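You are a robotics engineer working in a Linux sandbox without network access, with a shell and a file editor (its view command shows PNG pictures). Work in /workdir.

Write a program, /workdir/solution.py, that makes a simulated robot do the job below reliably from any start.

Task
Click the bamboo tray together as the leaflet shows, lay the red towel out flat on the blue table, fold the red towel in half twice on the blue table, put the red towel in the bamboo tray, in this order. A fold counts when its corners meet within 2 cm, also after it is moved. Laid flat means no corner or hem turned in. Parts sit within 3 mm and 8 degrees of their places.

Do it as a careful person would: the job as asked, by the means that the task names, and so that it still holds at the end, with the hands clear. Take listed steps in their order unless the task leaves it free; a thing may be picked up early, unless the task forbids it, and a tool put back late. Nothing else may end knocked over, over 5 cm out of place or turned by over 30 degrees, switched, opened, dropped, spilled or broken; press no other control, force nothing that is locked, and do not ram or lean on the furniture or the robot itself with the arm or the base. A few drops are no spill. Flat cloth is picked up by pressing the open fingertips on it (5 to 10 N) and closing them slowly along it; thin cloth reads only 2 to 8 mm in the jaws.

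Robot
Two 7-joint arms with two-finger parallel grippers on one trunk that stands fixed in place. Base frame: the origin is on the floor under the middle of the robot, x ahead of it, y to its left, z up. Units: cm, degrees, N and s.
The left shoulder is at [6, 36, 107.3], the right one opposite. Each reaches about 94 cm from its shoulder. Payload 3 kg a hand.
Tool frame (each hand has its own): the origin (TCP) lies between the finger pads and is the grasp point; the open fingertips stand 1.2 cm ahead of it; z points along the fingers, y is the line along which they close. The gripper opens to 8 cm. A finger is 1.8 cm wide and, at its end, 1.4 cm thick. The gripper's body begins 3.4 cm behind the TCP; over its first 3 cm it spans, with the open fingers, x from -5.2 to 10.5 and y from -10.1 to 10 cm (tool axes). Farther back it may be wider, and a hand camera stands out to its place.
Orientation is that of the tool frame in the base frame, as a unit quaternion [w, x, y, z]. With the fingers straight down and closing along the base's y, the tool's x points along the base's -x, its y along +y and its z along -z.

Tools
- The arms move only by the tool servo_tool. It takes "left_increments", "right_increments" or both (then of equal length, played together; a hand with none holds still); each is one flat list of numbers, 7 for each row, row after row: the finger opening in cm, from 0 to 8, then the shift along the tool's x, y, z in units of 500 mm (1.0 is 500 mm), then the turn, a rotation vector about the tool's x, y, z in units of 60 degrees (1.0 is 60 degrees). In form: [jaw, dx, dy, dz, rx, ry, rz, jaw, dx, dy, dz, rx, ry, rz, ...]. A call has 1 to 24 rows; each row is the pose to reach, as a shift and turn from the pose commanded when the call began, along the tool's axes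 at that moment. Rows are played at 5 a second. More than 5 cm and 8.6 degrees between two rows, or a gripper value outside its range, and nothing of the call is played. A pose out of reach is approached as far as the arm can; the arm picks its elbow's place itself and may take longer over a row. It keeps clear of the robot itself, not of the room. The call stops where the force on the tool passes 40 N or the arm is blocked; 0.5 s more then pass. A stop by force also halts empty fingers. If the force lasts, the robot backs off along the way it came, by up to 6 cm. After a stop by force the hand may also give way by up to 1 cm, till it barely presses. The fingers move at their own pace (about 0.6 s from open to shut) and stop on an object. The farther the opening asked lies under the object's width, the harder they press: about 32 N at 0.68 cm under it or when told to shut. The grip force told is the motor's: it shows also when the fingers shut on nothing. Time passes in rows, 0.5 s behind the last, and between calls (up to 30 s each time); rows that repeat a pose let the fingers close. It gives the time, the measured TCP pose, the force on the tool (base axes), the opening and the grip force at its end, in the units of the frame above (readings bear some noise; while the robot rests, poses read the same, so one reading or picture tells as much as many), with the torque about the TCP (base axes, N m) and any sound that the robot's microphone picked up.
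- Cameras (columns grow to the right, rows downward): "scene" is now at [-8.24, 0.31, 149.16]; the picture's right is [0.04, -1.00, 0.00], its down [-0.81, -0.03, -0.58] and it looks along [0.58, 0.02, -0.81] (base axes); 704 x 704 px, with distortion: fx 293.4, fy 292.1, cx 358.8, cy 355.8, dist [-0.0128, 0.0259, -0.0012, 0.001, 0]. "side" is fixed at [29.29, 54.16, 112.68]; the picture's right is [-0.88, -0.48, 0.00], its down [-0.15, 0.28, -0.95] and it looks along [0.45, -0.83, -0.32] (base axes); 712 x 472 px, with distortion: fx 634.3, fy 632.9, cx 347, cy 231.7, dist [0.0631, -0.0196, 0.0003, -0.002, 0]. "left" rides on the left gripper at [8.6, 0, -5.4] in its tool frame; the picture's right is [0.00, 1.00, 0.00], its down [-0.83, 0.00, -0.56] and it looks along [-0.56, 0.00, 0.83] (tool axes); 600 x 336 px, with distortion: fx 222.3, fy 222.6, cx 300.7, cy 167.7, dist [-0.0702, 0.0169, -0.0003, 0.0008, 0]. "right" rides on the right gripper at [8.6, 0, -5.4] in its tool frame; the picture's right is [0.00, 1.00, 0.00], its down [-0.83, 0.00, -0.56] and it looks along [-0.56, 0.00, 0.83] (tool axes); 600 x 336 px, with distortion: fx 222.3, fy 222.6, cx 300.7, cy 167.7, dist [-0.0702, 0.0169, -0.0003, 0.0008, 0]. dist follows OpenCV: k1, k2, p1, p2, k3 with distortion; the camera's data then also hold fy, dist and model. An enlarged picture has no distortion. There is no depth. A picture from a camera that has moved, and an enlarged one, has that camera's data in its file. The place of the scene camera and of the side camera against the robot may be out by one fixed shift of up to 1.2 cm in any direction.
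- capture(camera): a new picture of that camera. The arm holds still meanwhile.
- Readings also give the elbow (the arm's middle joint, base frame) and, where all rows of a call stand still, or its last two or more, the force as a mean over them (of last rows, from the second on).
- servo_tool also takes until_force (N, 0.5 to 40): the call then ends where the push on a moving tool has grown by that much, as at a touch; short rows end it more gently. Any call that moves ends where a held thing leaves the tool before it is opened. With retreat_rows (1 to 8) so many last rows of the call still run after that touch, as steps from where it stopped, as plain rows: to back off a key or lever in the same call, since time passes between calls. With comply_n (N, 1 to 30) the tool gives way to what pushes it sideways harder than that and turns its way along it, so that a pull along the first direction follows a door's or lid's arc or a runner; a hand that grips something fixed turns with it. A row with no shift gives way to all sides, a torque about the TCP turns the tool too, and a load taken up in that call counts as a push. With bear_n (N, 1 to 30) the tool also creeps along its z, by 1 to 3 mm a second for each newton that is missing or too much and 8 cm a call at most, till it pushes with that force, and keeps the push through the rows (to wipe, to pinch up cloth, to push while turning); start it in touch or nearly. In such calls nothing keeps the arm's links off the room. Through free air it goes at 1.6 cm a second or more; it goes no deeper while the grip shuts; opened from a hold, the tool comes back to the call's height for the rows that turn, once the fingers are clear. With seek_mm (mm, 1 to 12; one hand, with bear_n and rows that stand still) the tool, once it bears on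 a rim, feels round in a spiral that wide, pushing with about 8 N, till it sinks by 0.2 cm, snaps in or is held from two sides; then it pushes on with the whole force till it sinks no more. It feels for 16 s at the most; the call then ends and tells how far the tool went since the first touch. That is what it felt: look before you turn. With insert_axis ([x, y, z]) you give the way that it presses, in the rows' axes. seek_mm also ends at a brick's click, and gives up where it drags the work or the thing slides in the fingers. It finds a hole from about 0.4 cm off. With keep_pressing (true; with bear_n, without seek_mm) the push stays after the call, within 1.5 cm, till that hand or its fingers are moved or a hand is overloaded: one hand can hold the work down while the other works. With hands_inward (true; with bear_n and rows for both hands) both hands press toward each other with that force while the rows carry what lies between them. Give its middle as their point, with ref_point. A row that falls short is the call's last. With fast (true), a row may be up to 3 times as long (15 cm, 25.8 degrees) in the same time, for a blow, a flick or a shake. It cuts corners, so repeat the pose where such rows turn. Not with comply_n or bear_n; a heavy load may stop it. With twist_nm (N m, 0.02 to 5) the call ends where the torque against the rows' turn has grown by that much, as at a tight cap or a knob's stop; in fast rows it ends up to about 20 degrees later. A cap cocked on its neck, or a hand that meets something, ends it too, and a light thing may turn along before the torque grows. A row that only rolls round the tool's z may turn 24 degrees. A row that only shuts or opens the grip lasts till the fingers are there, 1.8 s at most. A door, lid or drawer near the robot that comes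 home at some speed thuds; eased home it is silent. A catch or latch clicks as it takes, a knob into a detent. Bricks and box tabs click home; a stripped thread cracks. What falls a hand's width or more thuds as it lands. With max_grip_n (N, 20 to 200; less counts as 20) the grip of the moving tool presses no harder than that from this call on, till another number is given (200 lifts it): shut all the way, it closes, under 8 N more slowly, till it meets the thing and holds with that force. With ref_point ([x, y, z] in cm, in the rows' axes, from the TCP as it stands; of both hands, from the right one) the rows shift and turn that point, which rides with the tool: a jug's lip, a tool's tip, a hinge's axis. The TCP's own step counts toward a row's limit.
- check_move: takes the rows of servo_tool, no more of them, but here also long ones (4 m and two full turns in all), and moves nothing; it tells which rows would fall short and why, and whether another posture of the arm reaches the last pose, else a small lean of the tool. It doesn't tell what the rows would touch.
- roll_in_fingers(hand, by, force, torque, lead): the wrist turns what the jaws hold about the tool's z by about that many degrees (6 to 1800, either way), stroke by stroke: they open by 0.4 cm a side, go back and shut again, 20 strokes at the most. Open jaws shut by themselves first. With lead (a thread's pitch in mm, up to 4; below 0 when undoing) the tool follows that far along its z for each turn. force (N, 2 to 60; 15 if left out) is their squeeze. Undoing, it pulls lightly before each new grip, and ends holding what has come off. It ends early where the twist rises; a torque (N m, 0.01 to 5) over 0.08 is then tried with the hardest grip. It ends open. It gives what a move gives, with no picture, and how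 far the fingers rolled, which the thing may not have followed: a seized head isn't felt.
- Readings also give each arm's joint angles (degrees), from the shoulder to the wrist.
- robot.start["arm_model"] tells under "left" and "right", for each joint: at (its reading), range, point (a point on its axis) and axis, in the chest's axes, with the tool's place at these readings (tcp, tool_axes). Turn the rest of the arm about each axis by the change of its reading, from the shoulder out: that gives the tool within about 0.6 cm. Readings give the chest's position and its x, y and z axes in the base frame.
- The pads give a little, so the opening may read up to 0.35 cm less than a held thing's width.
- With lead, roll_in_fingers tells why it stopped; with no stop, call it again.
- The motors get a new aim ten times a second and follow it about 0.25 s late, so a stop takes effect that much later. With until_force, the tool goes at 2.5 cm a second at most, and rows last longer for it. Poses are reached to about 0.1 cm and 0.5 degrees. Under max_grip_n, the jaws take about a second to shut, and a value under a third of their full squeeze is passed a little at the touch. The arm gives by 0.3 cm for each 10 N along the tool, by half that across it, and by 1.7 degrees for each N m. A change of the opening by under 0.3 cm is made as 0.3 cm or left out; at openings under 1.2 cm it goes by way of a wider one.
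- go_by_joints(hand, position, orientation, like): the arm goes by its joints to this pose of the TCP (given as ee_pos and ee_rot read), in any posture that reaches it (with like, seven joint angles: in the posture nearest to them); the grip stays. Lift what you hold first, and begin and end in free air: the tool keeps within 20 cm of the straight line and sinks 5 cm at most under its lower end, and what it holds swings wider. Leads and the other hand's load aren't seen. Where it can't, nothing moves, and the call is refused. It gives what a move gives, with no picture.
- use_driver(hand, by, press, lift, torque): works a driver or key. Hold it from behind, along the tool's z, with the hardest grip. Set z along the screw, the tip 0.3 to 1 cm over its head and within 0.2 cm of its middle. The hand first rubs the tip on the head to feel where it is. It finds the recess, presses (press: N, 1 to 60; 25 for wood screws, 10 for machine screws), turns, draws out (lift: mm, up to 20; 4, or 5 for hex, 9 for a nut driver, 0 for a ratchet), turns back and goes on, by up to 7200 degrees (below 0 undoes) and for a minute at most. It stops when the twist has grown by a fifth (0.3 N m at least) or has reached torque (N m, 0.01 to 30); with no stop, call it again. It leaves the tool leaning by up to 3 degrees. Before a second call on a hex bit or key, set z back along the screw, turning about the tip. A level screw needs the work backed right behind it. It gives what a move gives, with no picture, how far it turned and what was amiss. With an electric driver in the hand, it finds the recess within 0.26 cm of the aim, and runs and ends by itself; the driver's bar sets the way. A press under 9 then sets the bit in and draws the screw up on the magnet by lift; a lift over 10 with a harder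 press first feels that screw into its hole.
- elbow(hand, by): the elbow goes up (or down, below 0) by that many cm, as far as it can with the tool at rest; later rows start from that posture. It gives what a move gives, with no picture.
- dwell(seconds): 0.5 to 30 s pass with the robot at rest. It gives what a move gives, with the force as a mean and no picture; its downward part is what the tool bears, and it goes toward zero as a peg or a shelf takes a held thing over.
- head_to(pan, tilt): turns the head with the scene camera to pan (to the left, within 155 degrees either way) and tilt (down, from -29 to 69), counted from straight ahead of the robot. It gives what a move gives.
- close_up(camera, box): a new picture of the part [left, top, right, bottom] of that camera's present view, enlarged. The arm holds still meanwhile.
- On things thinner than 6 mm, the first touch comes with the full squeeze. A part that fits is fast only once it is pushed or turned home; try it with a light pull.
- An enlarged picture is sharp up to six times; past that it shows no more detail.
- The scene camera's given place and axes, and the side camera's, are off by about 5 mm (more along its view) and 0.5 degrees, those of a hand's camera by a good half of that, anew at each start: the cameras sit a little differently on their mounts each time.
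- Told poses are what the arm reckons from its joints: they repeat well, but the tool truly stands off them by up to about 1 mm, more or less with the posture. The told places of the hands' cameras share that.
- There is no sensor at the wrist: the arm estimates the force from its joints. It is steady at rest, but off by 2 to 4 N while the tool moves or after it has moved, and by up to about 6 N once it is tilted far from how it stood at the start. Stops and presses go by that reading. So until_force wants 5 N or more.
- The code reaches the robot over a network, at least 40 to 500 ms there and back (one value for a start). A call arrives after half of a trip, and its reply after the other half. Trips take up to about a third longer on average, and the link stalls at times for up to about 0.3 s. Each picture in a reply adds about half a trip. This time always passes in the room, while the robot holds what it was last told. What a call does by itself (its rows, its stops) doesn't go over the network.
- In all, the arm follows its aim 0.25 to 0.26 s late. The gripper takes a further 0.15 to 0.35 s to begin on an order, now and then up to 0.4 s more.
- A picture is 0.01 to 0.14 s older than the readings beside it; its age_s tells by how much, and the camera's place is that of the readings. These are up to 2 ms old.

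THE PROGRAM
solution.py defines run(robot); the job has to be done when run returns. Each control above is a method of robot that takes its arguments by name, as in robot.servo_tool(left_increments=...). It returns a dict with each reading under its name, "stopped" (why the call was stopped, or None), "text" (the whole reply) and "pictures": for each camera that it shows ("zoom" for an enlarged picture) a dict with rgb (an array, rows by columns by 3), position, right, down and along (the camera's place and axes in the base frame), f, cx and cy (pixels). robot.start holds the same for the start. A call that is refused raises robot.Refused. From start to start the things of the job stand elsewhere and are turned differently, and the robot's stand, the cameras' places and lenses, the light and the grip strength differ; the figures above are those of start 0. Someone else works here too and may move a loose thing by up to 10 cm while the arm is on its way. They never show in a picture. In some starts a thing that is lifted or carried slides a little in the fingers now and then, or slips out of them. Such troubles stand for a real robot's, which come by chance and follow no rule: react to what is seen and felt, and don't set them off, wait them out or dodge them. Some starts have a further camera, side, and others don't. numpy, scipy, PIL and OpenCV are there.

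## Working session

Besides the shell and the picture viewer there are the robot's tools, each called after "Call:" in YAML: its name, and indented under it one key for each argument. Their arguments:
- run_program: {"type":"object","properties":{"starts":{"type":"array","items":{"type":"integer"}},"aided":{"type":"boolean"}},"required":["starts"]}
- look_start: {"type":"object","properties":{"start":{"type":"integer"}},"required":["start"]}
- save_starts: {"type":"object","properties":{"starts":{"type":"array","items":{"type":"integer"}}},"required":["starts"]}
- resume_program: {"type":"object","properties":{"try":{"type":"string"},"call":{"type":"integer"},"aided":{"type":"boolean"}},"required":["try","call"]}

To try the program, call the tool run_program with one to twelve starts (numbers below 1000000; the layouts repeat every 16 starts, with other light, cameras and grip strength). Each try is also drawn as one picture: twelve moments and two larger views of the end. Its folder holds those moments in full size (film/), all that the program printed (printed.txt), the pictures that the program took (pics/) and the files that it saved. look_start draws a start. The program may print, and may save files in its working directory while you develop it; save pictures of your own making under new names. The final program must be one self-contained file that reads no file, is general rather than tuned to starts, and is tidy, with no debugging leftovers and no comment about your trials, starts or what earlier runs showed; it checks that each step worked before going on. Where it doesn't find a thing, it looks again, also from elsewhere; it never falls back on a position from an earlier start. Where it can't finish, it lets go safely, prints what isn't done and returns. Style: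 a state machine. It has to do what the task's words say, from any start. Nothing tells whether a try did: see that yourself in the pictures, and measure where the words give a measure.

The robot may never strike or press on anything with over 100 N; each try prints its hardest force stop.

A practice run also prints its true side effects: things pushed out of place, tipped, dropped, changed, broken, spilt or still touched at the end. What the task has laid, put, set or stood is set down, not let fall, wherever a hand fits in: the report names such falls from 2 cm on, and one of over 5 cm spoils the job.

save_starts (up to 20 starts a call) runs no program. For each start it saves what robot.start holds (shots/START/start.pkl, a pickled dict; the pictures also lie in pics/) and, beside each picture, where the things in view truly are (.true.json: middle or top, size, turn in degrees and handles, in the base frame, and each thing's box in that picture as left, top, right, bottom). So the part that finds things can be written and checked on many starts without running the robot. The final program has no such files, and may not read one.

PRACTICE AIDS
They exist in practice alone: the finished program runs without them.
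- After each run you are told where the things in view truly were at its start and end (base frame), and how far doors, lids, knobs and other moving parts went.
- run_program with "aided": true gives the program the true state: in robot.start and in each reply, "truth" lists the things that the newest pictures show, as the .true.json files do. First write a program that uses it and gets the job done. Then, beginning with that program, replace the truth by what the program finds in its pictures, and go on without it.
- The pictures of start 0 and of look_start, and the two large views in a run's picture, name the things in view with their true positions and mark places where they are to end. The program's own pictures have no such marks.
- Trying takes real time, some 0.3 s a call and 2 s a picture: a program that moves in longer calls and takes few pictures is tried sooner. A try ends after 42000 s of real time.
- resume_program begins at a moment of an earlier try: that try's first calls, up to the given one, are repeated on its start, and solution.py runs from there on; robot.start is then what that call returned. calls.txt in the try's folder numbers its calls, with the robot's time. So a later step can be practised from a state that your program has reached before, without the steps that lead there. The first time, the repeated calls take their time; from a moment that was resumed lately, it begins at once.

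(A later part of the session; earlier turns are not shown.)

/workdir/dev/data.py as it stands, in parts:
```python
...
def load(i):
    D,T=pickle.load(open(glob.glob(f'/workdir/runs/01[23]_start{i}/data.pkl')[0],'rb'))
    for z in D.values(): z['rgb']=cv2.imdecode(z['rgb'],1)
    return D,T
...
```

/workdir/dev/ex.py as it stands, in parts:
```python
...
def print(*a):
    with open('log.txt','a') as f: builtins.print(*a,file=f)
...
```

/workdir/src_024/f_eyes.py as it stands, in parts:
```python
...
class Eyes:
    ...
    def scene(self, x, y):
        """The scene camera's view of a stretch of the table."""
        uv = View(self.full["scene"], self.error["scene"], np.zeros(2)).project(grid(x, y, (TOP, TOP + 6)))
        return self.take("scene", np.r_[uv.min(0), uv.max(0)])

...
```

```bash
cd /workdir/dev; python3 sumc.py 027 | cut -c1-330
```

```text
##### 256 L0 -2 3.20 asm 0
 307.1 slips 0 troubles 0
  <42:0.99 48 36 49 34> DRAG <43:1.02 49 36 49 34> 
  FOLD p0.27/0.0 p0.72 <45:0.94 44 35 47 35> SMOOTH <46:1.00 49 36 48 35> SMOOTH <47:1.02 49 36 50 35> 
  FOLD p0.86/0.56 <49:0.93 44 35 46 35> SMOOTH <50:1.00 49 36 47 35> SMOOTH <51:1.01 49 36 49 35> 
  FOLD p0.0/0.2 p0.22 <54:0.51 23 34 25 36> g1.9 DRAW_TO_EDGE TROUBLE a hand was stopped on its way: stopped in row 12 (right hand): 
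  RECOVER CLEAR_TABLE <56:0.51 24 34 25 35> g1.9 DRAW_TO_EDGE TROUBLE a hand was stopped on its way: stopped in row 12 (right hand): 
  RECOVER CLEAR_TABLE <58:0.51 24 34 25 35> g1.9 DRAW_TO_EDGE <59:0.50 24 36 24 33> g1.8 FOLD_AGAIN c0.27/0.31 <63:0.28 24 19 26 19> g2.0 DRAW_TO_EDGE <64:0.28 24 19 26 18> g2.1 STOW <68:0.28 24 19 26 18> g2.1 STOW c0.49/0.47 CHECK_STOWED <72:0.29 24 20 26 18> g3.5 FINAL  [0.2, 1.4, 1.3, 2.2, 2.2, 3.5] END 2768
##### 257 L1 -2 3.20 asm 0
 257.1 slips 0 troubles 0
  <34:1.03 50 35 49 35> 
  FOLD p0.17/0.0 p0.8 <36:0.97 47 35 47 35> SMOOTH <37:0.98 47 35 47 35> SMOOTH <38:1.01 49 35 49 35> DRAG <39:1.02 49 36 49 35> 
  FOLD p0.0/0.23 p0.25 <42:0.51 24 36 24 35> g1.1 DRAW_TO_EDGE <43:0.50 24 35 25 33> g1.2 FOLD_AGAIN c0.3/0.3 <47:0.27 24 18 25 18> g1.2 DRAW_TO_EDGE <48:0.25 23 16 25 17> g1.2 STOW <52:0.25 23 18 26 17> g1.2 STOW c0.57/0.5 TROUBLE the hands do not get through with the towel 
  RECOVER CLEAR_TABLE <58:0.15 24 11 22 10> g1.6 
  SPREAD O(45,7 w86 s18) p0.62/0.85 span 19.7 TROUBLE the left arm finds no posture: it found no way there; nothing  
  RECOVER CLEAR_TABLE <64:0.17 11 23 11 21> g1.2 
  SPREAD X(49,31 w-11 s22) TROUBLE what the hand held has slipped out of it 
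  RECOVER TROUBLE the left arm finds no posture: it found no way there; nothing  
  RECOVER CAPPED END 3937
##### 260 L4 9 4.50 asm 0
 255.4 slips 0 troubles 0
  <34:0.23 20 20 17 16> 
  SPREAD O(52,21 w86 s17) p0.38/0.82 span 32.4 <39:0.70 39 35 30 33> 
  SPREAD X(58,10 w13 s27) p0.3/0.28 span 25.1 <43:0.86 42 35 43 33> 
  SPREAD X(53,1 w-3 s28) p0.33/0.3 span 24.9 <47:0.91 43 35 44 32> 
  SPREAD X(51,-2 w-2 s28) p0.25/0.25 span 25.0 <51:0.70 40 29 41 33> 
  SPREAD X(55,3 w1 s22) p0.62/0.47 span 22.0 <55:0.74 41 30 41 26> 
  SPREAD X(51,1 w-0 s23) p0.3/0.15 TROUBLE the towel has slipped out of the fingers 
  RECOVER CLEAR_TABLE <58:0.23 12 23 22 21> g3.3 
  SPREAD O(62,15 w76 s17) p0.33/0.33 span 31.1 <63:0.60 26 24 47 34> 
  SPREAD O(42,12 w119 s15) p1.2/0.3 span 16.3 TROUBLE the hands do not get through with the towel 
  RECOVER CLEAR_TABLE <67:0.36 24 17 39 23> 
  SPREAD O(57,18 w23 s17) p0.4/0.53 gave [0.35, 0.0] TROUBLE the towel has slipped out of the fingers 
  RECOVER CAPPED END 4293
##### 261 L5 -2 4.50 asm 0
 436.1 slips 1 troubles 2
  <46:0.99 49 35 46 32> DRAG <47:0.99 49 35 47 32> DRAG <48:1.02 49 36 49 34> 
  FOLD p0.34/0.29 <51:0.52 24 36 24 35> g1.2 DRAW_TO_EDGE <52:0.50 24 36 25 33> g1.3 FOLD_AGAIN c0.36/0.31 <56:0.27 24 19 25 18> g1.6 DRAW_TO_EDGE <57:0.25 25 19 25 16> g1.5 STOW <61:0.25 25 19 25 16> g1.5 STOW c0.59/0.55 CHECK_STOWED <65:0.26 24 19 25 17> g1.9 FINAL  [1.9, 1.8, 0.3, 1.4, 0.6, 0.6] END 2780
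##### 262 L6 -2 4.50 asm 0
 329.5 slips 2 troubles 2
  <42:0.23 20 21 17 16> 
  SPREAD O(57,15 w86 s17) p0.43/0.29 span 30.7 <47:0.71 36 35 31 34> 
  SPREAD O(46,23 w99 s31) p0.84/0.34 span 33.2 <51:0.73 34 38 30 38> 
  SPREAD O(43,24 w93 s29) p0.36/0.43 span 29.6 <55:0.96 49 35 43 34> 
  SPREAD O(61,-3 w7 s30) p0.22/0.77 span 31.1 <59:0.99 49 35 49 34> SMOOTH <60:1.00 48 35 49 35> SMOOTH <61:1.01 49 35 49 34> 
  FOLD p0.29/0.24 <64:0.52 24 36 25 35> g1.4 DRAW_TO_EDGE <65:0.50 24 36 25 34> g1.3 FOLD_AGAIN c0.34/0.34 <69:0.28 24 19 25 19> g2.0 DRAW_TO_EDGE <70:0.27 25 18 25 17> g2.1 STOW <74:0.27 25 18 25 17> g2.1 STOW c0.5/0.55 CHECK_STOWED <78:0.29 25 20 25 20> g2.9 FINAL  [1.2, 2.4, 2.1, 1.0, 1.1, 2.9] END 4134
##### 263 L7 9 4.50 asm 0
 323.7 slips 0 troubles 0
  <38:0.24 19 20 17 16> 
  SPREAD O(52,15 w86 s17) p0.53/0.53 gave [0.0, 0.27] TROUBLE the towel has slipped out of the fingers 
  RECOVER CLEAR_TABLE <42:0.21 15 18 22 15> g3.2 
  SPREAD O(55,10 w24 s17) p0.0/0.0 p0.0/0.46 p0.46 gave [0.0, 0.23] TROUBLE the towel has slipped out of the fingers 
  RECOVER CLEAR_TABLE <46:0.20 14 18 23 13> g3.0 
  SPREAD O(65,-2 w1 s17) TROUBLE a hand was stopped on its way: stopped in row 12 (left hand):  
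  RECOVER CLEAR_TABLE <49:0.20 14 18 23 13> g3.0 
  SPREAD O(55,10 w40 s17) p0.0/0.0 p0.0/0.34 p0.0 TROUBLE the towel does not come up in the fingers 
  RECOVER CLEAR_TABLE <52:0.20 14 18 24 12> g2.6 
  SPREAD O(65,-1 w5 s17) TROUBLE a hand was stopped on its way: stopped in row 12 (left hand):  
  RECOVER CLEAR_TABLE <55:0.20 14 18 24 12> g2.6 
  SPREAD O(65,-1 w5 s17) TROUBLE a hand was stopped on its way: stopped in row 12 (left hand):  
  RECOVER CLEAR_TABLE <58:0.20 14 18 24 12> g2.6 
  SPREAD O(65,-1 w4 s17) TROUBLE a hand was stopped on its way: stopped in row 12 (left hand):  
  RECOVER CLEAR_TABLE <61:0.20 14 18 24 12> g2.6 
  SPREAD O(65,-1 w4 s17) TROUBLE a hand was stopped on its way: stopped in row 12 (left hand):  
  RECOVER CLEAR_TABLE <64:0.20 14 18 24 12> g2.6 
  SPREAD O(65,-1 w5 s17) TROUBLE a hand was stopped on its way: stopped in row 12 (left hand):  
  RECOVER CLEAR_TABLE END 2607
##### 264 L8 9 4.50 asm 0
 280.1 slips 0 troubles 0
  <36:0.98 50 29 49 35> 
  SPREAD X(55,33 w14 s28) p0.28/0.28 span 25.3 <40:0.96 49 35 44 33> 
  SPREAD X(55,-6 w10 s28) p0.72/0.16 TROUBLE the towel has slipped out of the fingers 
  RECOVER CLEAR_TABLE <43:0.24 15 24 18 17> g6.8 
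  SPREAD X(64,17 w27 s22) p0.0/0.0 p0.0/0.82 p0.0 TROUBLE the towel does not come up in the fingers 
  RECOVER CLEAR_TABLE <46:0.24 15 21 21 16> 
  SPREAD O(52,19 w114 s17) p0.22/0.38 span 36.4 span 44.2 <51:0.49 38 33 18 23> 
  SPREAD X(50,1 w24 s23) p0.8/0.22 span 21.2 <55:0.63 36 25 39 33> 
  SPREAD X(51,38 w1 s25) p0.64/0.6 span 23.2 <59:0.67 38 25 44 32> 
  SPREAD X(53,38 w5 s25) p0.42/0.44 span 23.1 <63:0.84 41 34 43 32> 
  SPREAD X(56,-4 w4 s27) p0.4/0.34 span 24.6 <67:0.71 42 29 40 31> 
  SPREAD X(57,1 w7 s22) p0.48/1.04 gave [0.0, 0.82] TROUBLE the towel has slipped out of the fingers 
  RECOVER CAPPED END 4618
##### 265 L9 9 4.50 asm 0
 284.3 slips 0 troubles 0
  <41:0.24 20 19 13 21> 
  SPREAD O(57,25 w86 s17) p0.38/0.43 span 31.0 <46:0.71 38 35 29 34> 
  SPREAD O(46,23 w101 s33) p0.43/0.31 span 34.6 <50:0.76 34 35 33 38> 
  SPREAD O(44,24 w93 s29) p1.32/0.17 span 31.2 <54:0.93 48 33 46 34> 
  SPREAD X(59,-5 w6 s26) p0.83/0.31 span 24.6 <58:0.80 42 33 42 33> 
  SPREAD X(61,5 w1 s26) TROUBLE what the hand held has slipped out of it 
  RECOVER CLEAR_TABLE <60:0.81 43 32 44 33> 
  SPREAD X(60,4 w-0 s25) p0.32/0.27 span 22.9 <64:0.78 42 32 40 34> 
  SPREAD X(57,-1 w5 s25) p0.29/0.43 span 22.8 <68:0.77 39 34 40 34> 
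  SPREAD X(56,1 w2 s26) p0.42/0.28 span 26.8 <72:0.75 41 32 40 32> 
  SPREAD X(56,5 w-5 s25) p0.29/0.41 span 24.6 TROUBLE the hands do not get through with the towel 
  RECOVER TROUBLE a hand was stopped on its way: stopped in row 2 (right hand):  
  RECOVER TROUBLE a hand was stopped on its way: stopped in row 3 (right hand):  
  RECOVER CAPPED END 4349
##### 266 L10 9 4.50 asm 0
 460.7 slips 1 troubles 3
  <45:0.24 19 21 16 16> 
  SPREAD O(57,10 w86 s17) p0.42/0.37 span 30.1 <50:0.74 39 34 32 36> 
  SPREAD X(65,10 w16 s27) p0.29/0.0 p0.0 p0.22 span 22.0 <54:0.79 38 33 42 34> 
  SPREAD X(54,3 w-11 s21) p0.47/0.0 p0.0 p0.7 TROUBLE the hands do not get through with the towel 
  RECOVER CLEAR_TABLE <57:0.28 18 25 13 32> 
  SPREAD X(57,13 w-8 s25) p0.61/0.0 p0.14 p0.19 span 31.6 <62:0.59 31 35 24 35> 
  SPREAD X(65,15 w13 s27) p0.3/0.3 span 23.1 <66:0.85 44 34 41 33> 
  SPREAD X(59,-2 w4 s27) p0.5/0.38 span 22.1 <70:0.85 45 33 43 29> 
  SPREAD X(62,-2 w6 s26) p0.36/0.0 p0.18 span 21.1 CAPPED END 5529
##### 267 L11 9 4.50 asm 0
 258.2 slips 0 troubles 0
  <34:0.24 20 21 17 16> 
  SPREAD O(57,20 w86 s17) p0.46/0.46 span 32.2 <39:0.71 38 35 25 35> 
  SPREAD X(63,11 w24 s27) p0.0/0.3 p0.71 span 27.1 <43:0.84 44 35 38 36> 
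  SPREAD X(69,2 w10 s27) p0.26/0.29 span 24.0 <47:0.90 42 34 44 34> 
  SPREAD X(58,-2 w1 s27) p0.25/0.29 span 23.0 TROUBLE the hands do not get through with the towel 
  RECOVER CLEAR_TABLE <51:0.54 34 28 29 29> 
  SPREAD X(59,-5 w17 s22) p0.1/0.38 p0.28 span 26.0 <55:0.79 40 32 39 35> 
  SPREAD X(54,4 w-4 s21) p0.0/0.22 p0.44 span 19.6 TROUBLE the hands do not get through with the towel 
  RECOVER CLEAR_TABLE <59:0.64 31 33 34 34> 
  SPREAD X(61,-8 w8 s26) p0.22/0.24 span 26.3 <63:0.84 43 35 38 36> 
  SPREAD X(62,2 w10 s27) p0.3/0.29 span 24.6 <67:0.81 39 35 39 34> 
  SPREAD CAPPED END 4374
##### 269 L13 -2 4.50 asm 0
 305.0 slips 0 troubles 0
  <36:0.24 19 19 14 21> 
  SPREAD O(57,25 w86 s17) p0.41/0.59 span 31.4 <41:0.73 38 34 30 33> 
  SPREAD X(64,10 w15 s27) TROUBLE the fingers do not get down to the towel 
  RECOVER CLEAR_TABLE <43:0.73 38 34 31 33> 
  SPREAD O(47,24 w98 s33) p0.0/0.32 p0.0 p0.24 span 32.9 <47:0.74 34 35 29 41> 
  SPREAD O(45,25 w97 s29) p0.0/0.0 p0.22/0.22 span 27.6 <51:0.87 44 35 42 35> 
  SPREAD X(59,-1 w4 s28) p0.43/0.32 span 23.2 <55:0.91 45 33 41 36> 
  SPREAD O(47,18 w98 s40) p0.19/0.0 p0.22 span 36.4 span 41.9 <59:0.97 47 34 49 34> DRAG <60:1.02 49 36 50 35> 
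  FOLD p0.35/0.24 <63:0.52 24 36 25 35> g1.3 DRAW_TO_EDGE <64:0.51 25 35 25 34> g1.3 FOLD_AGAIN c0.35/0.35 <68:0.28 24 18 25 18> g1.9 DRAW_TO_EDGE CAPPED END 4542
##### 271 L15 9 3.20 asm 0
 326.5 slips 0 troubles 0
  <36:0.24 19 21 17 16> 
  SPREAD O(57,5 w86 s17) p0.55/0.48 span 31.3 <41:0.72 37 34 32 34> 
  SPREAD X(64,10 w14 s27) p0.27/0.29 span 24.9 <45:0.79 42 35 38 35> 
  SPREAD X(61,4 w3 s28) p0.29/0.32 span 24.7 <49:0.92 40 35 44 35> 
  SPREAD X(57,-1 w-3 s25) p0.38/0.41 TROUBLE the towel has slipped out of the fingers 
  RECOVER CLEAR_TABLE <52:0.26 18 24 15 27> g4.6 
  SPREAD O(56,18 w62 s17) p0.0/0.41 p0.0 p0.0 TROUBLE the towel does not come up in the fingers 
  RECOVER CLEAR_TABLE <55:0.26 17 22 17 28> g4.7 
  SPREAD O(56,18 w65 s17) p0.0/0.8 p0.0 p0.0 TROUBLE the towel does not come up in the fingers 
  RECOVER CLEAR_TABLE <58:0.26 19 19 16 28> 
  SPREAD O(56,17 w77 s17) p0.21/0.28 span 21.6 <63:0.53 32 23 44 23> 
  SPREAD O(51,4 w143 s18) p0.73/0.29 span 30.2 CAPPED END 4815
```

```bash
cd /workdir/dev; python3 flat.py 027 262:42,44,45,46,47,51,55,59 265:46,50,54 269:41,47,51,55,59 -w 470 -c 4
```

```text
(no output)
```

View /workdir/dev/m.png

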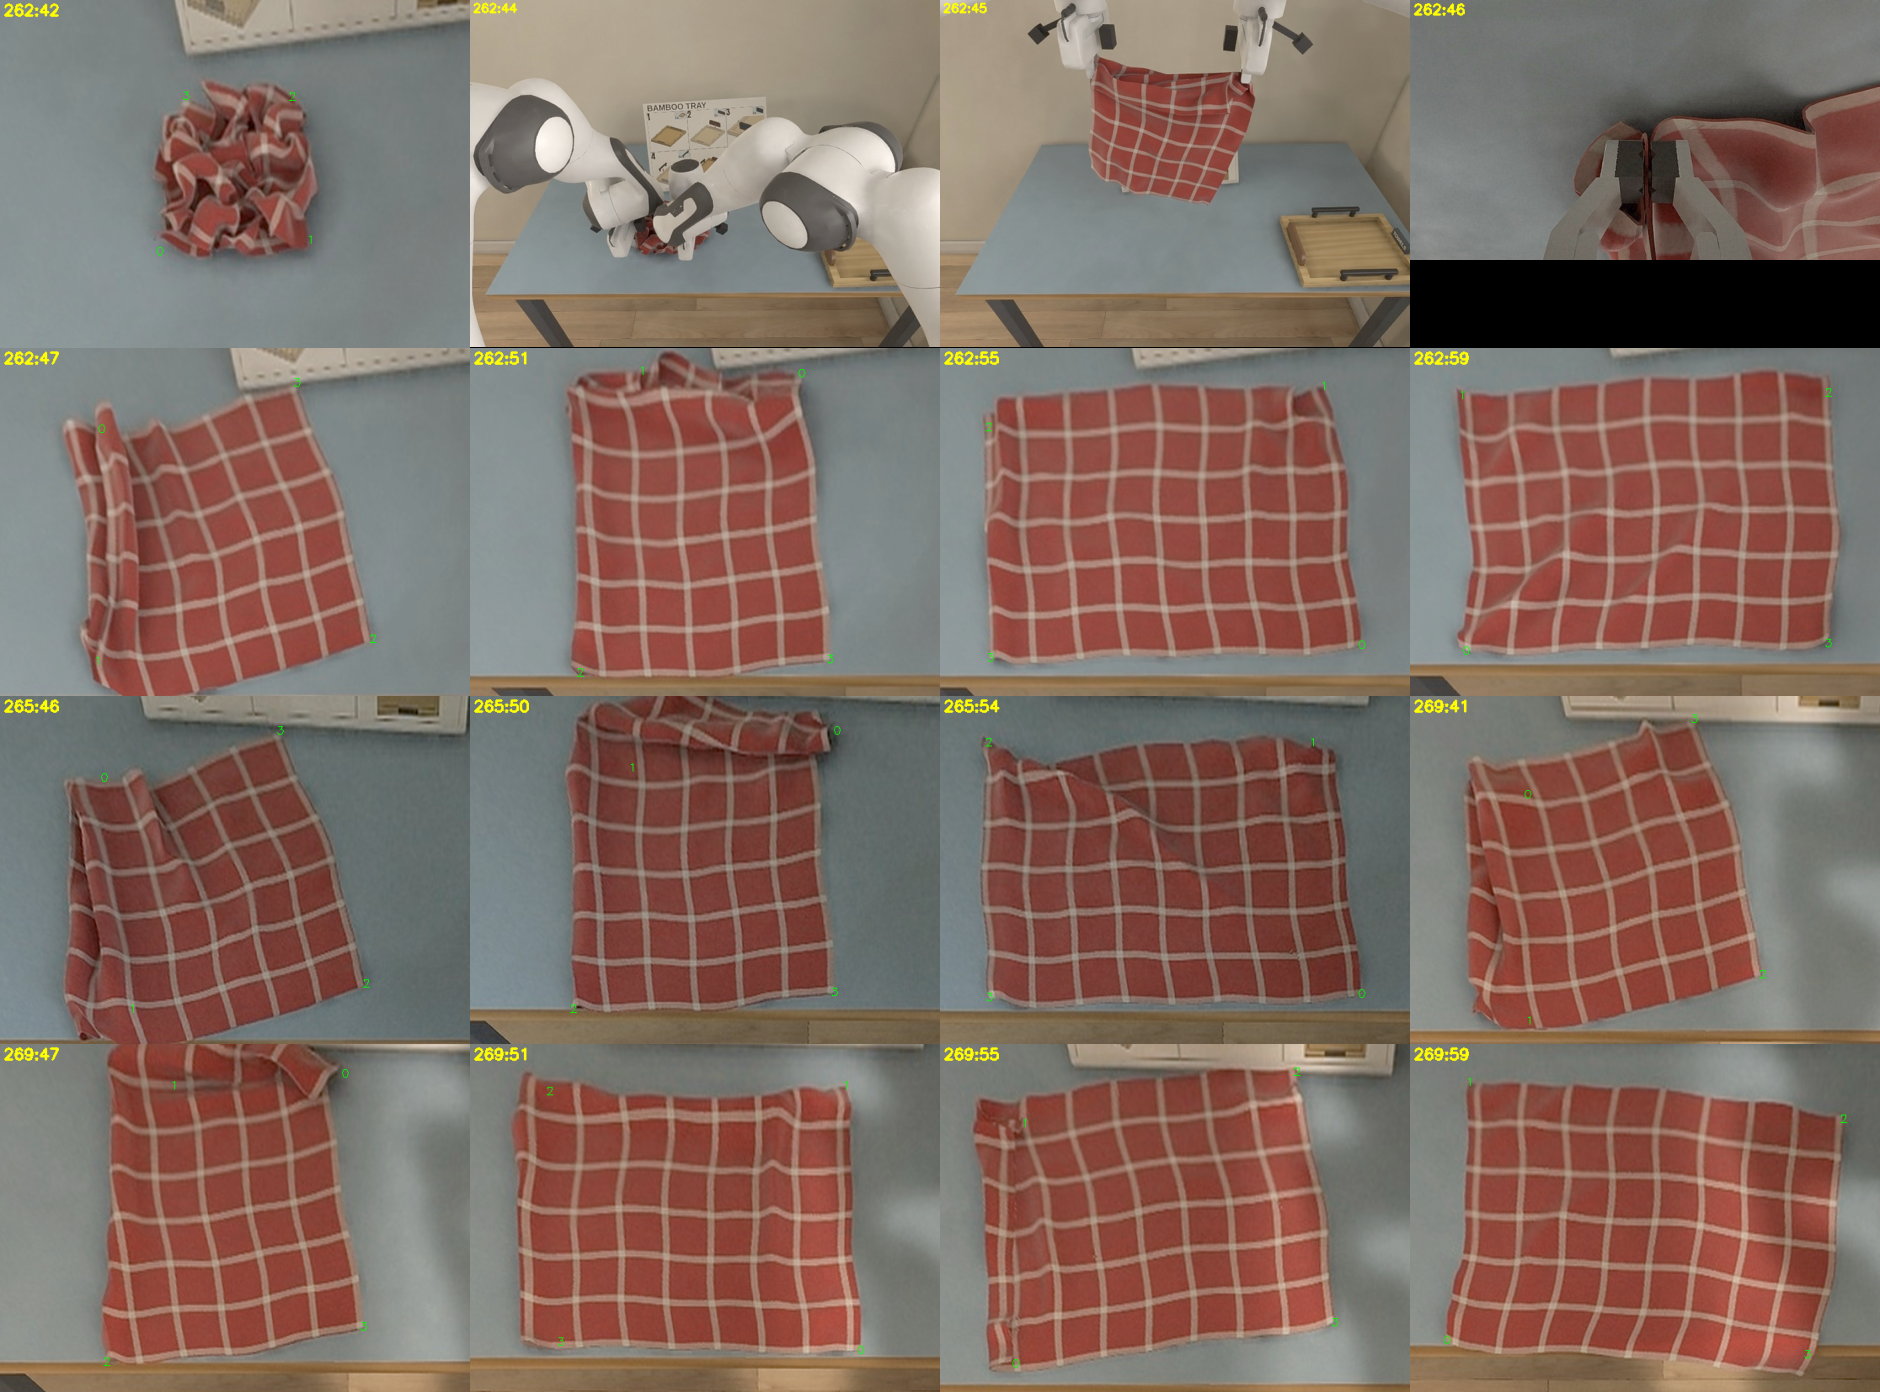

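```bash
cd /workdir/runs; for d in 025_start6 026_start244 027_start262 027_start256 027_start263 024_start246; do echo $d; grep -h "CLOTH begins" $d/log.txt; tail -1 $d/log.txt; done; ls 027_start262; grep -n "" 027_start262/calls.txt | sed -n '1,5p;195,215p' | cut -c1-160; ls -d 0{0,1,2}*_start* | cut -d_ -f1 | uniq -c | tr '\n' ' '
```

```text
025_start6
   2.9 END
026_start244
   2.8 END
027_start262
 329.5 CLOTH begins
 712.7 END real 4134.54 cpu 48.97
027_start256
 307.1 CLOTH begins
 626.4 END real 2768.78 cpu 50.55
027_start263
 323.7 CLOTH begins
 637.9 END real 2607.55 cpu 62.33
024_start246
 298.9 CLOTH begins
 725.1 END real 4981.23 cpu 56.38
calls.txt
film
film.png
held.pkl
log.txt
pics
printed.txt
seat.pkl
solution.py
views.pkl
1:1 2.4 s servo_tool
2:2 3.6 s head_to
3:3 3.7 s capture
4:4 3.8 s close_up
5:5 7.4 s servo_tool
195:195 329.6 s close_up
196:196 332.6 s servo_tool
197:197 332.8 s close_up
198:198 335.2 s servo_tool
199:199 336.4 s dwell
200:200 336.4 s close_up
201:201 338.9 s servo_tool
202:202 339.5 s check_move
203:203 342.9 s servo_tool
204:204 346.3 s servo_tool
205:205 354.5 s servo_tool
206:206 354.6 s close_up
207:207 359.3 s servo_tool
208:208 365.1 s servo_tool
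209:209 365.2 s close_up
210:210 365.4 s check_move
211:211 370.6 s servo_tool
212:212 376.0 s servo_tool
213:213 378.2 s servo_tool
214:214 378.3 s close_up
215:215 379.6 s servo_tool
      1 002       1 003       3 005      10 007      12 008       4 009       6 011      12 012      12 013       3 014       1 015       1 016      12 017      12 018       1 019       2 020      12 021      12 022       1 023      12 024       1 025       1 026      12 027 
```

```bash
cd /workdir/runs; sed -n '/CLOTH begins/,$p' 027_start262/log.txt | cut -c1-260 | head -90
```

```text
 329.5 CLOTH begins
 332.6   towel 42 0.23 [19.56 20.9  16.57 16.02] [ 5.75  1.19 12.38 13.38] 0.69
 332.6    seen [56.67 25.25 55.17  5.75 75.92  8.25 72.67 24.5 ] true [54.6, 25.2, 76.2, 56.1, 5.4, 74.1, 75.0, 7.8, 74.5, 75.1, 21.8, 74.1] 80.20 0.23
 332.6 == spread 4
 336.4   from above [56.17 25.25 54.67  5.5  74.17  5.75 77.92 18.75] [ 1.31  0.38 16.    0.31]
 338.9    option -7.49 Hold([57.21 15.24 74.85] way 86 span 17.0 (0, 180) lean [ 1. 10. -0. -0.])
 338.9   hold Hold([57.21 15.24 74.85] way 86 span 17.0 (0, 180) lean [ 1. 10. -0. -0.]) trailing None
 354.5   pinch [('left', array([57.96, 23.52, 74.37]), 0.43), ('right', array([56.73,  6.97, 74.49]), 0.29)]
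 354.5    peek 44 [array([57.96, 23.52, 74.37]), array([56.73,  6.97, 74.49])] [56.8, 24.6, 74.0, 55.7, 5.2, 74.0, 75.5, 6.7, 74.6, 75.3, 21.7, 74.1] 79.40 0.27
 365.1   stretched 30.72 0.34 0.26
 365.1    peek 45 [array([ 60.07,  18.3 , 123.95]), array([ 57.75, -12.33, 123.85])] [57.6, 18.9, 122.1, 56.0, -9.5, 116.6, 58.7, -6.8, 88.4, 63.9, 24.6, 97.8] 127.90 0.13
 365.1   lay Hold([58.87 37.5  75.2 ] way 0 span 30.2 [  0. 180.] lean [ -0.  -0.   0. -21.])
 378.2    peek 46 [array([73.91, 37.46, 75.21]), array([43.8 , 37.51, 75.17])] [74.6, 38.6, 74.3, 45.0, 38.6, 74.1, 48.6, 3.3, 74.1, 81.8, 14.5, 74.1] 79.30 0.66
 385.8   towel 47 0.71 [36.42 35.2  31.08 33.55] [14.44  1.88  3.19  5.44] 2.21
 385.8    seen [41.92 40.5  47.42  4.5  81.17 14.5  75.17 45.  ] true [75.4, 39.9, 74.1, 44.7, 40.4, 74.1, 47.6, 4.1, 74.1, 81.5, 14.1, 74.1] 78.60 0.70
 385.8 == spread 4
 385.8    option -7.42 Hold([46.45 22.77 74.7 ] way 99 span 31.8 (0, 180) lean [-0.  0.  0. -0.])
 385.8   hold Hold([46.45 22.77 74.7 ] way 99 span 31.8 (0, 180) lean [-0.  0.  0. -0.]) trailing 1
 401.4   still open [0.84, 0.34]
 402.8   pinch [('left', array([44.15, 38.41, 74.82]), 0.84), ('right', array([48.93,  7.16, 74.2 ]), 0.34)]
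 402.8    peek 48 [array([44.15, 38.41, 74.82]), array([48.93,  7.16, 74.2 ])] [72.7, 40.1, 74.1, 44.7, 40.5, 74.0, 49.1, 4.8, 74.4, 79.7, 13.4, 74.1] 77.30 0.64
 409.3   stretched 33.29 0.38 0.29
 409.3    peek 49 [array([ 56.46,  19.6 , 123.77]), array([ 61.47, -13.31, 123.74])] [58.4, 22.2, 91.7, 53.8, 22.1, 117.6, 61.7, -15.7, 123.8, 61.6, -14.0, 91.6] 125.30 0.08
 409.3   lay Hold([58.87 37.5  75.2 ] way 0 span 32.8 [  0. 180.] lean [ -0.  -0.   0. -21.])
 425.1    peek 50 [array([75.2 , 37.45, 75.31]), array([42.43, 37.53, 75.32])] [80.3, 10.5, 74.5, 80.0, 30.4, 75.2, 40.4, 37.3, 75.9, 42.1, 5.6, 74.1] 78.70 0.71
 432.4   towel 51 0.73 [33.78 37.99 30.3  37.51] [1.38 2.75 2.   6.12] 0.99
 432.4    seen [40.92 40.75 42.42  7.   80.17 11.25 78.42 41.5 ] true [80.0, 10.4, 74.3, 80.3, 31.4, 74.5, 40.4, 39.7, 74.1, 42.2, 6.6, 74.1] 78.70 0.73
 432.4 == spread 4
 432.4    option -10.47 Hold([43.47 23.95 74.7 ] way 93 span 29.2 (0, 180) lean [-0.  0.  0. -0.])
 432.4   hold Hold([43.47 23.95 74.7 ] way 93 span 29.2 (0, 180) lean [-0.  0.  0. -0.]) trailing 1
 447.8   pinch [('left', array([42.97, 38.47, 74.29]), 0.36), ('right', array([44.22,  9.53, 74.19]), 0.43)]
 447.8    peek 52 [array([42.97, 38.47, 74.29]), array([44.22,  9.53, 74.19])] [79.9, 10.2, 74.3, 80.0, 31.5, 74.4, 41.7, 38.8, 74.0, 44.2, 7.5, 74.1] 78.30 0.71
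 453.9   stretched 29.65 0.24 0.24
 453.9    peek 53 [array([ 58.33,  17.77, 123.59]), array([ 59.59, -11.85, 123.72])] [60.8, -12.0, 77.7, 59.7, 21.1, 79.2, 57.7, 16.9, 122.1, 59.7, -13.9, 123.6] 125.30 0.08
 453.9   lay Hold([58.87 37.5  75.2 ] way 0 span 29.2 [  0. 180.] lean [ -0.  -0.   0. -21.])
 468.9    peek 54 [array([73.39, 37.47, 75.12]), array([44.41, 37.5 , 75.18])] [44.2, -8.1, 74.3, 78.2, -3.1, 74.2, 72.5, 38.5, 74.1, 42.5, 37.6, 75.2] 76.90 0.91
 477.1   elbow left [-4.7, 23.82, 135.72] [-41.6, -43.7, 14.2, 155.3, 10.6, 67.8, -35.3]
 479.2      ! joints [] [] [('left', [35.04, 50.04, 108.0], [7, -48, -28, 154, -22, 71, -6]), ('right', [34.79, -49.99, 107.91], [26, -59, -43, 153, -36, 80, 7])]
 479.2   towel 55 0.96 [48.52 34.79 43.03 34.26] [1.88 2.12 2.5  6.19] 0.65
 479.2    seen [42.67 41.   43.92 -7.5  78.42 -3.   76.92 40.  ] true [44.1, -8.0, 74.3, 78.3, -3.0, 74.2, 72.9, 41.2, 74.1, 42.4, 41.0, 74.1] 76.10 0.95
 479.2 == spread 4
 479.2    option -15.71 Hold([60.94 -3.47 75.02] way 187 span 30.2 (0, 180) lean [-21.  -3. -21.  -3.])
 479.2     check left hand would fall short: row 4 (row 4: the arm would meet the other arm; short by 3.2 cm and 2.0 degrees; another posture of the arm reaches the last pose)
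right hand would fall short: row 4, 5, 6, 7, 8, 9, 10, 11 (row 4: the arm would meet the other arm; short by 3.8 cm and 54.0 degrees; another posture of the arm reaches th
 479.2    option -10.51 Hold([60.94 -3.47 75.02] way 7 span 30.2 (0, 180) lean [-21.  -3. -21.  -3.])
 479.2   hold Hold([60.94 -3.47 75.02] way 7 span 30.2 (0, 180) lean [-21.  -3. -21.  -3.]) trailing 1
 490.6   still open [0.22, 0.77]
 492.0   pinch [('left', array([76.3 , -1.53, 74.62]), 0.22), ('right', array([46.31, -5.28, 74.51]), 0.77)]
 492.0    peek 56 [array([76.3 , -1.53, 74.62]), array([46.31, -5.28, 74.51])] [44.4, -6.0, 74.1, 78.1, -3.4, 74.3, 73.5, 40.3, 74.1, 42.5, 39.9, 74.1] 76.10 0.93
 498.2   stretched 31.13 0.22 0.22
 498.2    peek 57 [array([ 74.49,   4.97, 123.6 ]), array([ 43.6 ,   1.08, 123.7 ])] [42.0, 0.8, 122.1, 76.1, 2.9, 123.7, 74.3, 3.0, 77.0, 42.3, 0.3, 77.2] 124.10 0.07
 498.2   lay Hold([58.87 37.5  75.2 ] way 0 span 30.6 [  0. 180.] lean [ -0.  -0.   0. -21.])
 511.3    peek 58 [array([74.18, 37.75, 75.16]), array([43.65, 37.56, 75.22])] [41.7, 36.6, 74.7, 74.9, 35.3, 75.1, 76.6, -7.1, 76.3, 43.3, -7.9, 75.5] 76.80 0.93
 519.8   towel 59 0.99 [48.51 35.25 48.53 34.25] [1.   6.06 3.25 6.62] 1.60
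 519.8    seen [42.42 41.75 43.17 -6.75 78.42 -6.5  76.67 42.  ] true [41.7, 41.0, 75.5, 75.5, 41.5, 75.3, 75.9, -6.8, 76.3, 42.7, -6.8, 75.5] 76.30 0.98
 519.8   slack [ 0.88  0.88  0.33 -1.11 -0.6   1.14] 0
 519.8 == smooth 4
 519.8    option -1.75 Hold([45.25 17.5  74.7 ] way 91 span 44.6 (90, 90) lean [-0. -0. -0. -0.])
 528.2   tugged [(array([44.88, 39.85, 74.22]), array([ 0.8, -0.9,  0.8])), (array([45.7 , -4.73, 74.25]), array([-0.4,  0.3,  0.8]))]
 532.6   towel 60 1.00 [48.27 35.25 48.79 34.76] [0.94 4.94 3.31 6.75] 1.41
 532.6    seen [41.67 41.25 43.17 -7.   78.42 -6.5  76.42 42.25] true [41.5, 41.0, 75.2, 75.5, 41.5, 75.2, 75.9, -6.8, 76.3, 42.7, -7.1, 75.2] 76.30 0.98
 532.6   slack [ 0.6   0.86  0.33 -1.11 -0.62  0.62] 1
 532.6 == smooth 4
 532.6    option -1.71 Hold([59.96 16.48 74.7 ] way 92 span 44.6 (90, 90) lean [-0. -0. -0. -0.])
 542.6   tugged [(array([59.27, 39.49, 74.2 ]), array([ 0.6, -4.9, 10.3])), (array([60.86, -6.33, 74.19]), array([0.1, 4. , 9. ]))]
 547.0   towel 61 1.01 [48.77 35.26 48.55 34.5 ] [1.   4.88 1.56 1.62] 0.70
 547.0    seen [41.67 41.25 43.17 -7.5  78.42 -6.75 76.17 41.75] true [41.4, 40.8, 75.3, 75.7, 41.7, 74.6, 76.0, -6.8, 76.3, 42.7, -7.6, 75.2] 76.30 0.99
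 547.0   slack [ 0.35  0.07  0.3  -1.11 -0.61  0.63] 2
 547.0 == fold 4
 547.0   crease Hold([60.18 17.19 74.95] way 1 span 31.0 (180, 180) lean [-19.  -0. -19.  -0.]) bow 0.32
 561.3   pinch [('left', array([76.06, 17.47, 74.48]), 0.29), ('right', array([45.02, 16.99, 74.48]), 0.24)]
 561.3    peek 62 [array([76.06, 17.47, 74.48]), array([45.02, 16.99, 74.48])] [41.6, 39.2, 74.9, 76.7, 39.8, 74.5, 76.5, -4.7, 76.3, 43.0, -5.5, 75.2] 76.30 0.93
 571.9    peek 63 [array([76.41, -4.22, 75.02]), array([45.07, -4.05, 74.83])] [41.8, 18.2, 75.0, 76.8, 18.6, 75.3, 77.5, 18.2, 74.1, 42.8, 18.4, 74.1] 76.30 0.50 GAPS [35.0, 35.7, 1.4, 1.4, 34.0, 34.7]
 580.4   elbow right [-11.01, -60.2, 121.09] [42.4, -73.8, -50.9, 150.5, -48.3, 93.2, 19.7]
 583.2      ! joints [] [] [('left', [35.06, 49.96, 108.09], [-21, -42, -4, 155, -3, 67, -23]), ('right', [35.01, -50.04, 107.97], [-26, -42, 0, 155, 0, 67, -26])]
 583.2   towel 64 0.52 [24.01 36.25 24.8  35.25] [4.19 0.06 6.75 1.69] 0.54
 583.2    seen [42.42 18.5  42.92 -5.5  79.17 -5.75 77.67 19.  ] true [41.8, 18.2, 75.0, 76.8, 18.6, 75.2, 77.5, 18.2, 74.1, 42.8, 18.4, 74.1] 75.50 0.52 GAPS [35.0, 35.7, 1.4, 1.4, 34.0, 34.7]
 583.2   front edge [41.51 18.75 74.  ] [42.42 -5.5  74.  ] depth [36.5  36.58] front 40.17
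 583.2 == draw_to_edge 4
 592.1   tugged [(array([43.07, 16.35, 74.32]), array([ 2.6,  1.2, 10.8])), (array([43.1 , -2.81, 74.26]), array([ 3.6, -1.2, 10.6]))]
 596.5   towel 65 0.50 [24.25 35.52 24.78 34.26] [2.5  1.62 8.31 0.06] 0.76
 596.5    seen [39.92 18.75 39.92 -5.5  75.42 -6.75 74.17 18.  ] true [38.5, 18.4, 74.5, 73.7, 17.6, 75.0, 74.5, 17.1, 74.1, 39.6, 18.5, 73.9] 75.60 0.52 GAPS [35.2, 36.0, 1.3, 1.3, 34.1, 34.9]
 596.5   front edge [38.23 18.75 74.  ] [38.39 -5.75 74.  ] depth [36.5  36.58] front 40.17
 596.5 == fold_again 4
 604.6      ! joints [] [] [('left', [37.63, 16.47, 87.18], [27, -6, 8, 163, -123, 28, 64]), ('right', [37.63, -3.46, 87.17], [24, 6, 27, 149, -101, 36, 53])]
 605.8      ! joints [] [] [('left', [37.62, 16.46, 87.17], [27, -6, 8, 163, -123, 28, 63]), ('right', [37.61, -3.45, 87.12], [8, 7, 43, 150, -102, 38, 52])]
 612.0   clamped [(0.34, array([1.8, 2.5, 5.2])), (0.34, array([ 3.5, -1.8,  6.9]))] [40.37 16.39 74.75]
 612.0    peek 66 [array([40.37, 16.39, 74.75]), array([40.29, -3.38, 74.79])] [38.6, 17.8, 76.6, 73.1, 17.8, 75.0, 73.9, 17.2, 74.1, 39.4, 18.1, 75.5] 76.60 0.52 GAPS [34.5, 35.4, 1.3, 1.4, 33.7, 34.5]
 622.8   out 67 2.04 [68.89 16.52 88.11] tail [43.09 18.41 74.  ] [42.7  -6.28 74.  ] [68.5, 17.8, 90.5, 44.0, 18.5, 74.1, 42.9, 17.2, 74.9, 68.7, 18.2, 89.2] 90.50 0.40 GAPS [29.5, 30.0, 1.9, 1.4, 29.0, 29.5]
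 627.7    peek 68 [array([45.89, 16.46, 75.81]), array([45.64, -3.36, 75.79])] [44.3, 17.8, 77.8, 43.7, 18.5, 74.1, 42.6, 17.2, 75.1, 45.1, 18.2, 76.7] 77.80 0.26 GAPS [3.8, 3.2, 2.0, 1.4, 3.0, 3.1]
```

```bash
cd /workdir; cat src/g_place.py; sed -n 268,280p src/i_towel.py; cat runs/027_start262/calls.txt | sed -n 186,197p
```

```text
# ---------------------------------------------------------------- the workplace

# The leaflet's steps: the part and where it sits in the tray's frame.
SITES = [("board", shift(15.4, 0, FLOOR) @ turn(Z, 90)),
         ("block", shift(-15.4, 0, FLOOR) @ turn(Z, 90)),
         ("rail", shift(0, 11.7, RIM)),
         ("rail", shift(0, -11.7, RIM))]
SURE = 1.0                      # score of a thing that is seen well
HALF_TURN = turn(Z, 180)


class Workplace:
    """What is known of the table and the things on it, and the states that find them."""

    def __init__(self, robot):
        self.arms = Arms(robot)
        self.eyes = Eyes(robot, self.arms)
        self.table = self.leaflet = self.tray = None
        self.seated = []            # indices of the sites that are done
        self.loose = []             # (kind, pose) of the parts on the table, the next one first
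        self.held = None            # pose of the held part in the frame of the right tool

    @property
    def front(self):
        return self.table[0, 3]

    def bare(self, points, margin):
        """Which points lie on the table, in front of the leaflet or beside it."""
        local = carry(inverse(self.leaflet), points)
        return on_table(self.table, points, margin) & ((local[..., 0] < -margin) | (np.abs(local[..., 1]) > 23 + margin))

    def seated_parts(self):
        return [(SHAPES[SITES[k][0]], self.tray @ SITES[k][1]) for k in self.seated]

    def surroundings(self, loose):
        return [(BEHIND_LEAFLET, self.leaflet)] + [(SHAPES[kind], pose) for kind, pose in loose]

    def obstacles(self):
        """All that a hand must keep clear of, but for the next part."""
        return self.surroundings(self.loose[1:]) + [(TRAY_WALLS, self.tray)] + self.seated_parts()

    def own_hand(self):
        return Shape(fingers(self.arms.width("right")), pitch=2), self.arms.pose("right")

    def look_round(self):
        """Find the table, the leaflet and the tray with the scene camera."""
        self.arms.park(jaw=8.0)
        for pan, tilt in ((0, 42), (-12, 46), (8, 38)):
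            self.eyes.aim_head(pan, tilt)
            view = self.eyes.scene((26, 118), (-84, 74))
            self.table, table_score = find_table(view)
            self.leaflet, _ = find_leaflet(view, self.table)
            self.tray, tray_score = find_tray(view, self.table)
            log("table", table_score, spot(self.table), "tray", tray_score)  #DEV
            if table_score > 0.5 and tray_score > SURE:
                return self.calibrate
        raise Trouble("the table and the tray are not in sight")

    def tray_in(self, view, hidden_by=()):
        """The tray's pose in a view, near its last one or as far off as someone may have moved it."""
        found = [search(view, TRAY, [self.tray @ turn(Z, yaw) for yaw in np.linspace(-1.5 * reach, 1.5 * reach, count)],
                        cells((-reach, reach + 0.1), (-reach, reach + 0.1), step), view.colour("tray"), step, 1, hidden_by)
                 for reach, count, step in ((2, 5, 0.25), (12, 13, 0.6))]
        pose, score = max(found, key=lambda item: item[1])
        log("  tray in view", view.n, score, difference(self.tray, pose)[[0, 1, 5]], versus(view, "tray", pose))  #DEV
        if score < SURE:
            raise Trouble("the tray is not where it was")
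        return pose

    def follow_tray(self):
        """Check with the scene camera whether the tray still stands where it did."""
        x, y, _ = spot(self.tray)
        pose = self.tray_in(self.eyes.scene((x - 30, x + 30), (y - 30, y + 30)), self.seated_parts())
        if np.any(apart(pose, self.tray) > [0.8, 2]):
            self.tray = pose

    def calibrate(self):
        """Learn the mounting errors of the right hand's camera and the scene camera from the tray."""
        views, middle = [], np.minimum(spot(self.tray), [66, 99, 99])
        for distance, heading, lean, aside in ((40, 180, -10, (0, 4)), (28, 100, -15, (0, 0)),
                                               (28, 260, 10, (0, 0)), (20, 320, 0, (-8, 0))):
            self.arms.travel({"right": looking_at(middle + [*aside, RIM], distance, heading, lean)})
            views.append((self.eyes.hand("right"), [self.own_hand()]))
        self.tray = self.tray_in(*views[0])
        numbers, shares = fit(lambda n: [(view, view.told @ motion(n[:6]), TRAY, slid(self.tray, n[6:]), hidden)
                                         for view, hidden in views],
                              np.array([0.3, 0.3, 0.5, 0.35, 0.35, 0.35, 1, 1, 2]), (16, 10, 6, 4, 2.5, 1.5))
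        log("calibrated", numbers[:6], np.array(shares), versus(views[0][0], "tray", slid(self.tray, numbers[6:])))  #DEV
        if min(shares) < 0.5:
            return self.look_round
        self.eyes.error["right"], self.tray = numbers[:6], slid(self.tray, numbers[6:])
        self.arms.park(["right"])
        view = self.eyes.scene((26, 118), (-84, 74))
        numbers, shares = fit(lambda n: [(view, view.told @ motion(n[:6]), shape, pose, ()) for shape, pose in
                                         ((TRAY, self.tray), (TABLE, slid(self.table, n[6:])))],
                              np.array([0.9, 0.9, 0.9, 0.5, 0.5, 0.5, 2, 2, 0.2]), (9, 6, 4, 2.5, 1.5))
        log("scene", numbers[:6], np.array(shares), spot(slid(self.table, numbers[6:])))  #DEV
        if shares[0] < 0.5:
            return self.look_round
        self.eyes.error["scene"], self.table = numbers[:6], slid(self.table, numbers[6:])
        view.camera = view.told @ motion(numbers[:6])
        self.leaflet, _ = find_leaflet(view, self.table)
        self.calibrated = True
        return self.carry_on

    def way_is_clear(self, goal):
        way = np.r_[spot(goal)[:2] - spot(self.tray)[:2], wrap(bearing(goal[:3, 0]) - bearing(self.tray[:3, 0]))]
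        others = self.surroundings(self.loose)
        least = min(1.5, gap(TRAY, self.tray, others) - 0.1)
        return all(gap(TRAY, slid(self.tray, way * share), others) > least for share in np.linspace(0.1, 1, 10))

    def slide_tray(self, goal):
        """Take the tray by a side (its rail, once that is on) and slide it to a pose."""
        arms = self.arms
        grips = [shift(*spot(SITES[k][1])) @ hand_at((0, 0, 3.0 if k in self.seated else -0.2), heading)
                 for k in (2, 3) for heading in (0, 180)]
        swing = wrap(bearing(goal[:3, 0]) - bearing(self.tray[:3, 0]))
        others = self.surroundings(self.loose)

        def cost(grip):
            wound = abs(winding("right", goal @ grip) - winding("right", self.tray @ grip) - swing) > 120
            return 9 * wound + sum(strain("right", tray @ grip) + max(0, 1 - gap(hand_shape(4), tray @ grip, others))
                                   for tray in (self.tray, goal))

        grip = min(grips, key=cost)
        arms.travel({"right": raised(self.tray @ grip, 14)}, jaw=4.5)
        self.tray = self.tray_in(self.eyes.hand("right"), [self.own_hand(), *self.seated_parts()])
        arms.move("right", raised(self.tray @ grip, 3))
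        if not arms.move("right", self.tray @ grip, step=1.5, until_force=10):
            raise Trouble("the hand does not get down to the tray")
        arms.grip(["right"], 0)
        if abs(arms.width("right") - 1.4) > 0.35:
            raise Trouble("the tray is not in the fingers")
        way = np.r_[spot(goal)[:2] - spot(self.tray)[:2], wrap(bearing(goal[:3, 0]) - bearing(self.tray[:3, 0]))]
        arms.move("right", *(slid(self.tray, way * share) @ grip for share in np.linspace(0.1, 1, 10)), step=2)
        self.tray = slid(self.tray, way)
        arms.grip(["right"], 4.5)
        arms.rise(["right"], 14)
        self.tray = self.tray_in(self.eyes.hand("right"), [self.own_hand(), *self.seated_parts()])

    def corner_points(self, side, along, across):
        """Points just inside both corners of a side."""
        a, b = self.towel.corners[[side, (side + 1) % 4]]
        edge = unit(b - a)
        return [a + along * edge + across * np.cross(Z, edge), b - along * edge + across * np.cross(Z, edge)]

    def lines(self):
        """Lines along and across the open towel: how much is lost in wrinkles, and two points near the ends."""
        towel = self.towel
        for k, size in enumerate((LENGTH, WIDTH)):
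            a, b, c, d = np.roll(towel.corners, -towel.first - k, 0)
            for share in (2.5 / (LENGTH + WIDTH - size), 0.5, 1 - 2.5 / (LENGTH + WIDTH - size)):
186 314.3 s dwell
187 314.4 s close_up
188 316.4 s servo_tool
189 318.2 s servo_tool
190 319.4 s servo_tool
191 324.8 s servo_tool
192 327.0 s servo_tool
193 328.4 s servo_tool
194 329.5 s dwell
195 329.6 s close_up
196 332.6 s servo_tool
197 332.8 s close_up
```

```bash
cd /workdir/dev; cat data.py | head -30; python3 - <<'E'
import json,glob
for s in range(16):
    f=glob.glob(f'/workdir/shots/{s}/pics/*scene.true.json')
    if not f: print(s,'none'); continue
    T=json.load(open(f[0])); T=T if isinstance(T,list) else T.get('things',T)
    print(s,[(t['name'].split()[-1][:5],[round(x) for x in t['centre'][:2]]) for t in T if 'centre' in t])
E
```

```text
import pickle,glob,cv2,numpy as np
def load(i):
    D,T=pickle.load(open(glob.glob(f'/workdir/runs/01[23]_start{i}/data.pkl')[0],'rb'))
    for z in D.values(): z['rgb']=cv2.imdecode(z['rgb'],1)
    return D,T
IDS=list(range(200,224))
def bgr(z): return np.ascontiguousarray(z['rgb'][...,::-1])
def bright(im,g=0.6): return (255*(im/255.)**g).astype(np.uint8)
0 [('tray', [73, -53]), ('board', [77, -28]), ('block', [68, -30]), ('rail', [76, -13]), ('rail', [51, -21]), ('towel', [69, 12])]
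1 [('tray', [58, -40]), ('board', [66, -9]), ('block', [57, -13]), ('rail', [74, -7]), ('rail', [40, -14]), ('towel', [54, 18])]
2 [('tray', [67, -38]), ('board', [65, -7]), ('block', [72, -4]), ('rail', [50, -4]), ('rail', [50, -11]), ('towel', [64, 25]), ('leafl', [101, -1])]
3 [('tray', [64, -40]), ('board', [78, -10]), ('block', [51, -4]), ('rail', [58, -18]), ('towel', [64, 22])]
4 [('tray', [60, -40]), ('board', [67, -5]), ('block', [72, -3]), ('rail', [46, 0]), ('rail', [57, -10]), ('towel', [59, 20]), ('leafl', [92, 1])]
5 [('tray', [57, -38]), ('board', [74, -6]), ('block', [68, -9]), ('rail', [49, -1]), ('rail', [54, -15]), ('towel', [58, 24]), ('leafl', [91, 1])]
6 [('tray', [72, -48]), ('board', [76, -14]), ('block', [59, -23]), ('rail', [68, 2]), ('rail', [60, -13]), ('towel', [64, 15]), ('leafl', [93, 2])]
7 [('tray', [56, -40]), ('board', [72, -5]), ('block', [63, -3]), ('rail', [58, -12]), ('rail', [49, 0]), ('towel', [59, 15]), ('leafl', [90, -12])]
8 [('tray', [64, -48]), ('board', [70, -19]), ('block', [79, -24]), ('rail', [43, -20]), ('rail', [61, -16]), ('towel', [60, 11])]
9 [('tray', [68, -26]), ('board', [76, 2]), ('block', [71, -9]), ('rail', [64, 10]), ('rail', [52, -6]), ('towel', [64, 25]), ('leafl', [91, 11])]
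10 [('tray', [62, -48]), ('board', [73, -9]), ('block', [81, -15]), ('rail', [53, -21]), ('rail', [58, -5]), ('towel', [64, 10])]
11 [('tray', [63, -31]), ('board', [76, 0]), ('block', [84, -12]), ('rail', [63, -8]), ('rail', [59, 3]), ('towel', [64, 20])]
12 [('tray', [66, -39]), ('board', [79, -12]), ('block', [48, 6]), ('rail', [64, 1]), ('rail', [62, -10]), ('towel', [65, 24])]
13 [('tray', [68, -34]), ('board', [78, -1]), ('block', [74, 4]), ('rail', [56, 11]), ('rail', [57, -6]), ('towel', [64, 25]), ('leafl', [90, 9])]
14 [('tray', [75, -42]), ('board', [84, -11]), ('block', [73, -15]), ('rail', [58, -5]), ('rail', [61, -19]), ('towel', [66, 19]), ('leafl', [100, -1])]
15 [('tray', [67, -50]), ('board', [76, -16]), ('block', [62, -28]), ('rail', [53, -10]), ('rail', [49, -26]), ('towel', [64, 5]), ('leafl', [97, -11])]
```

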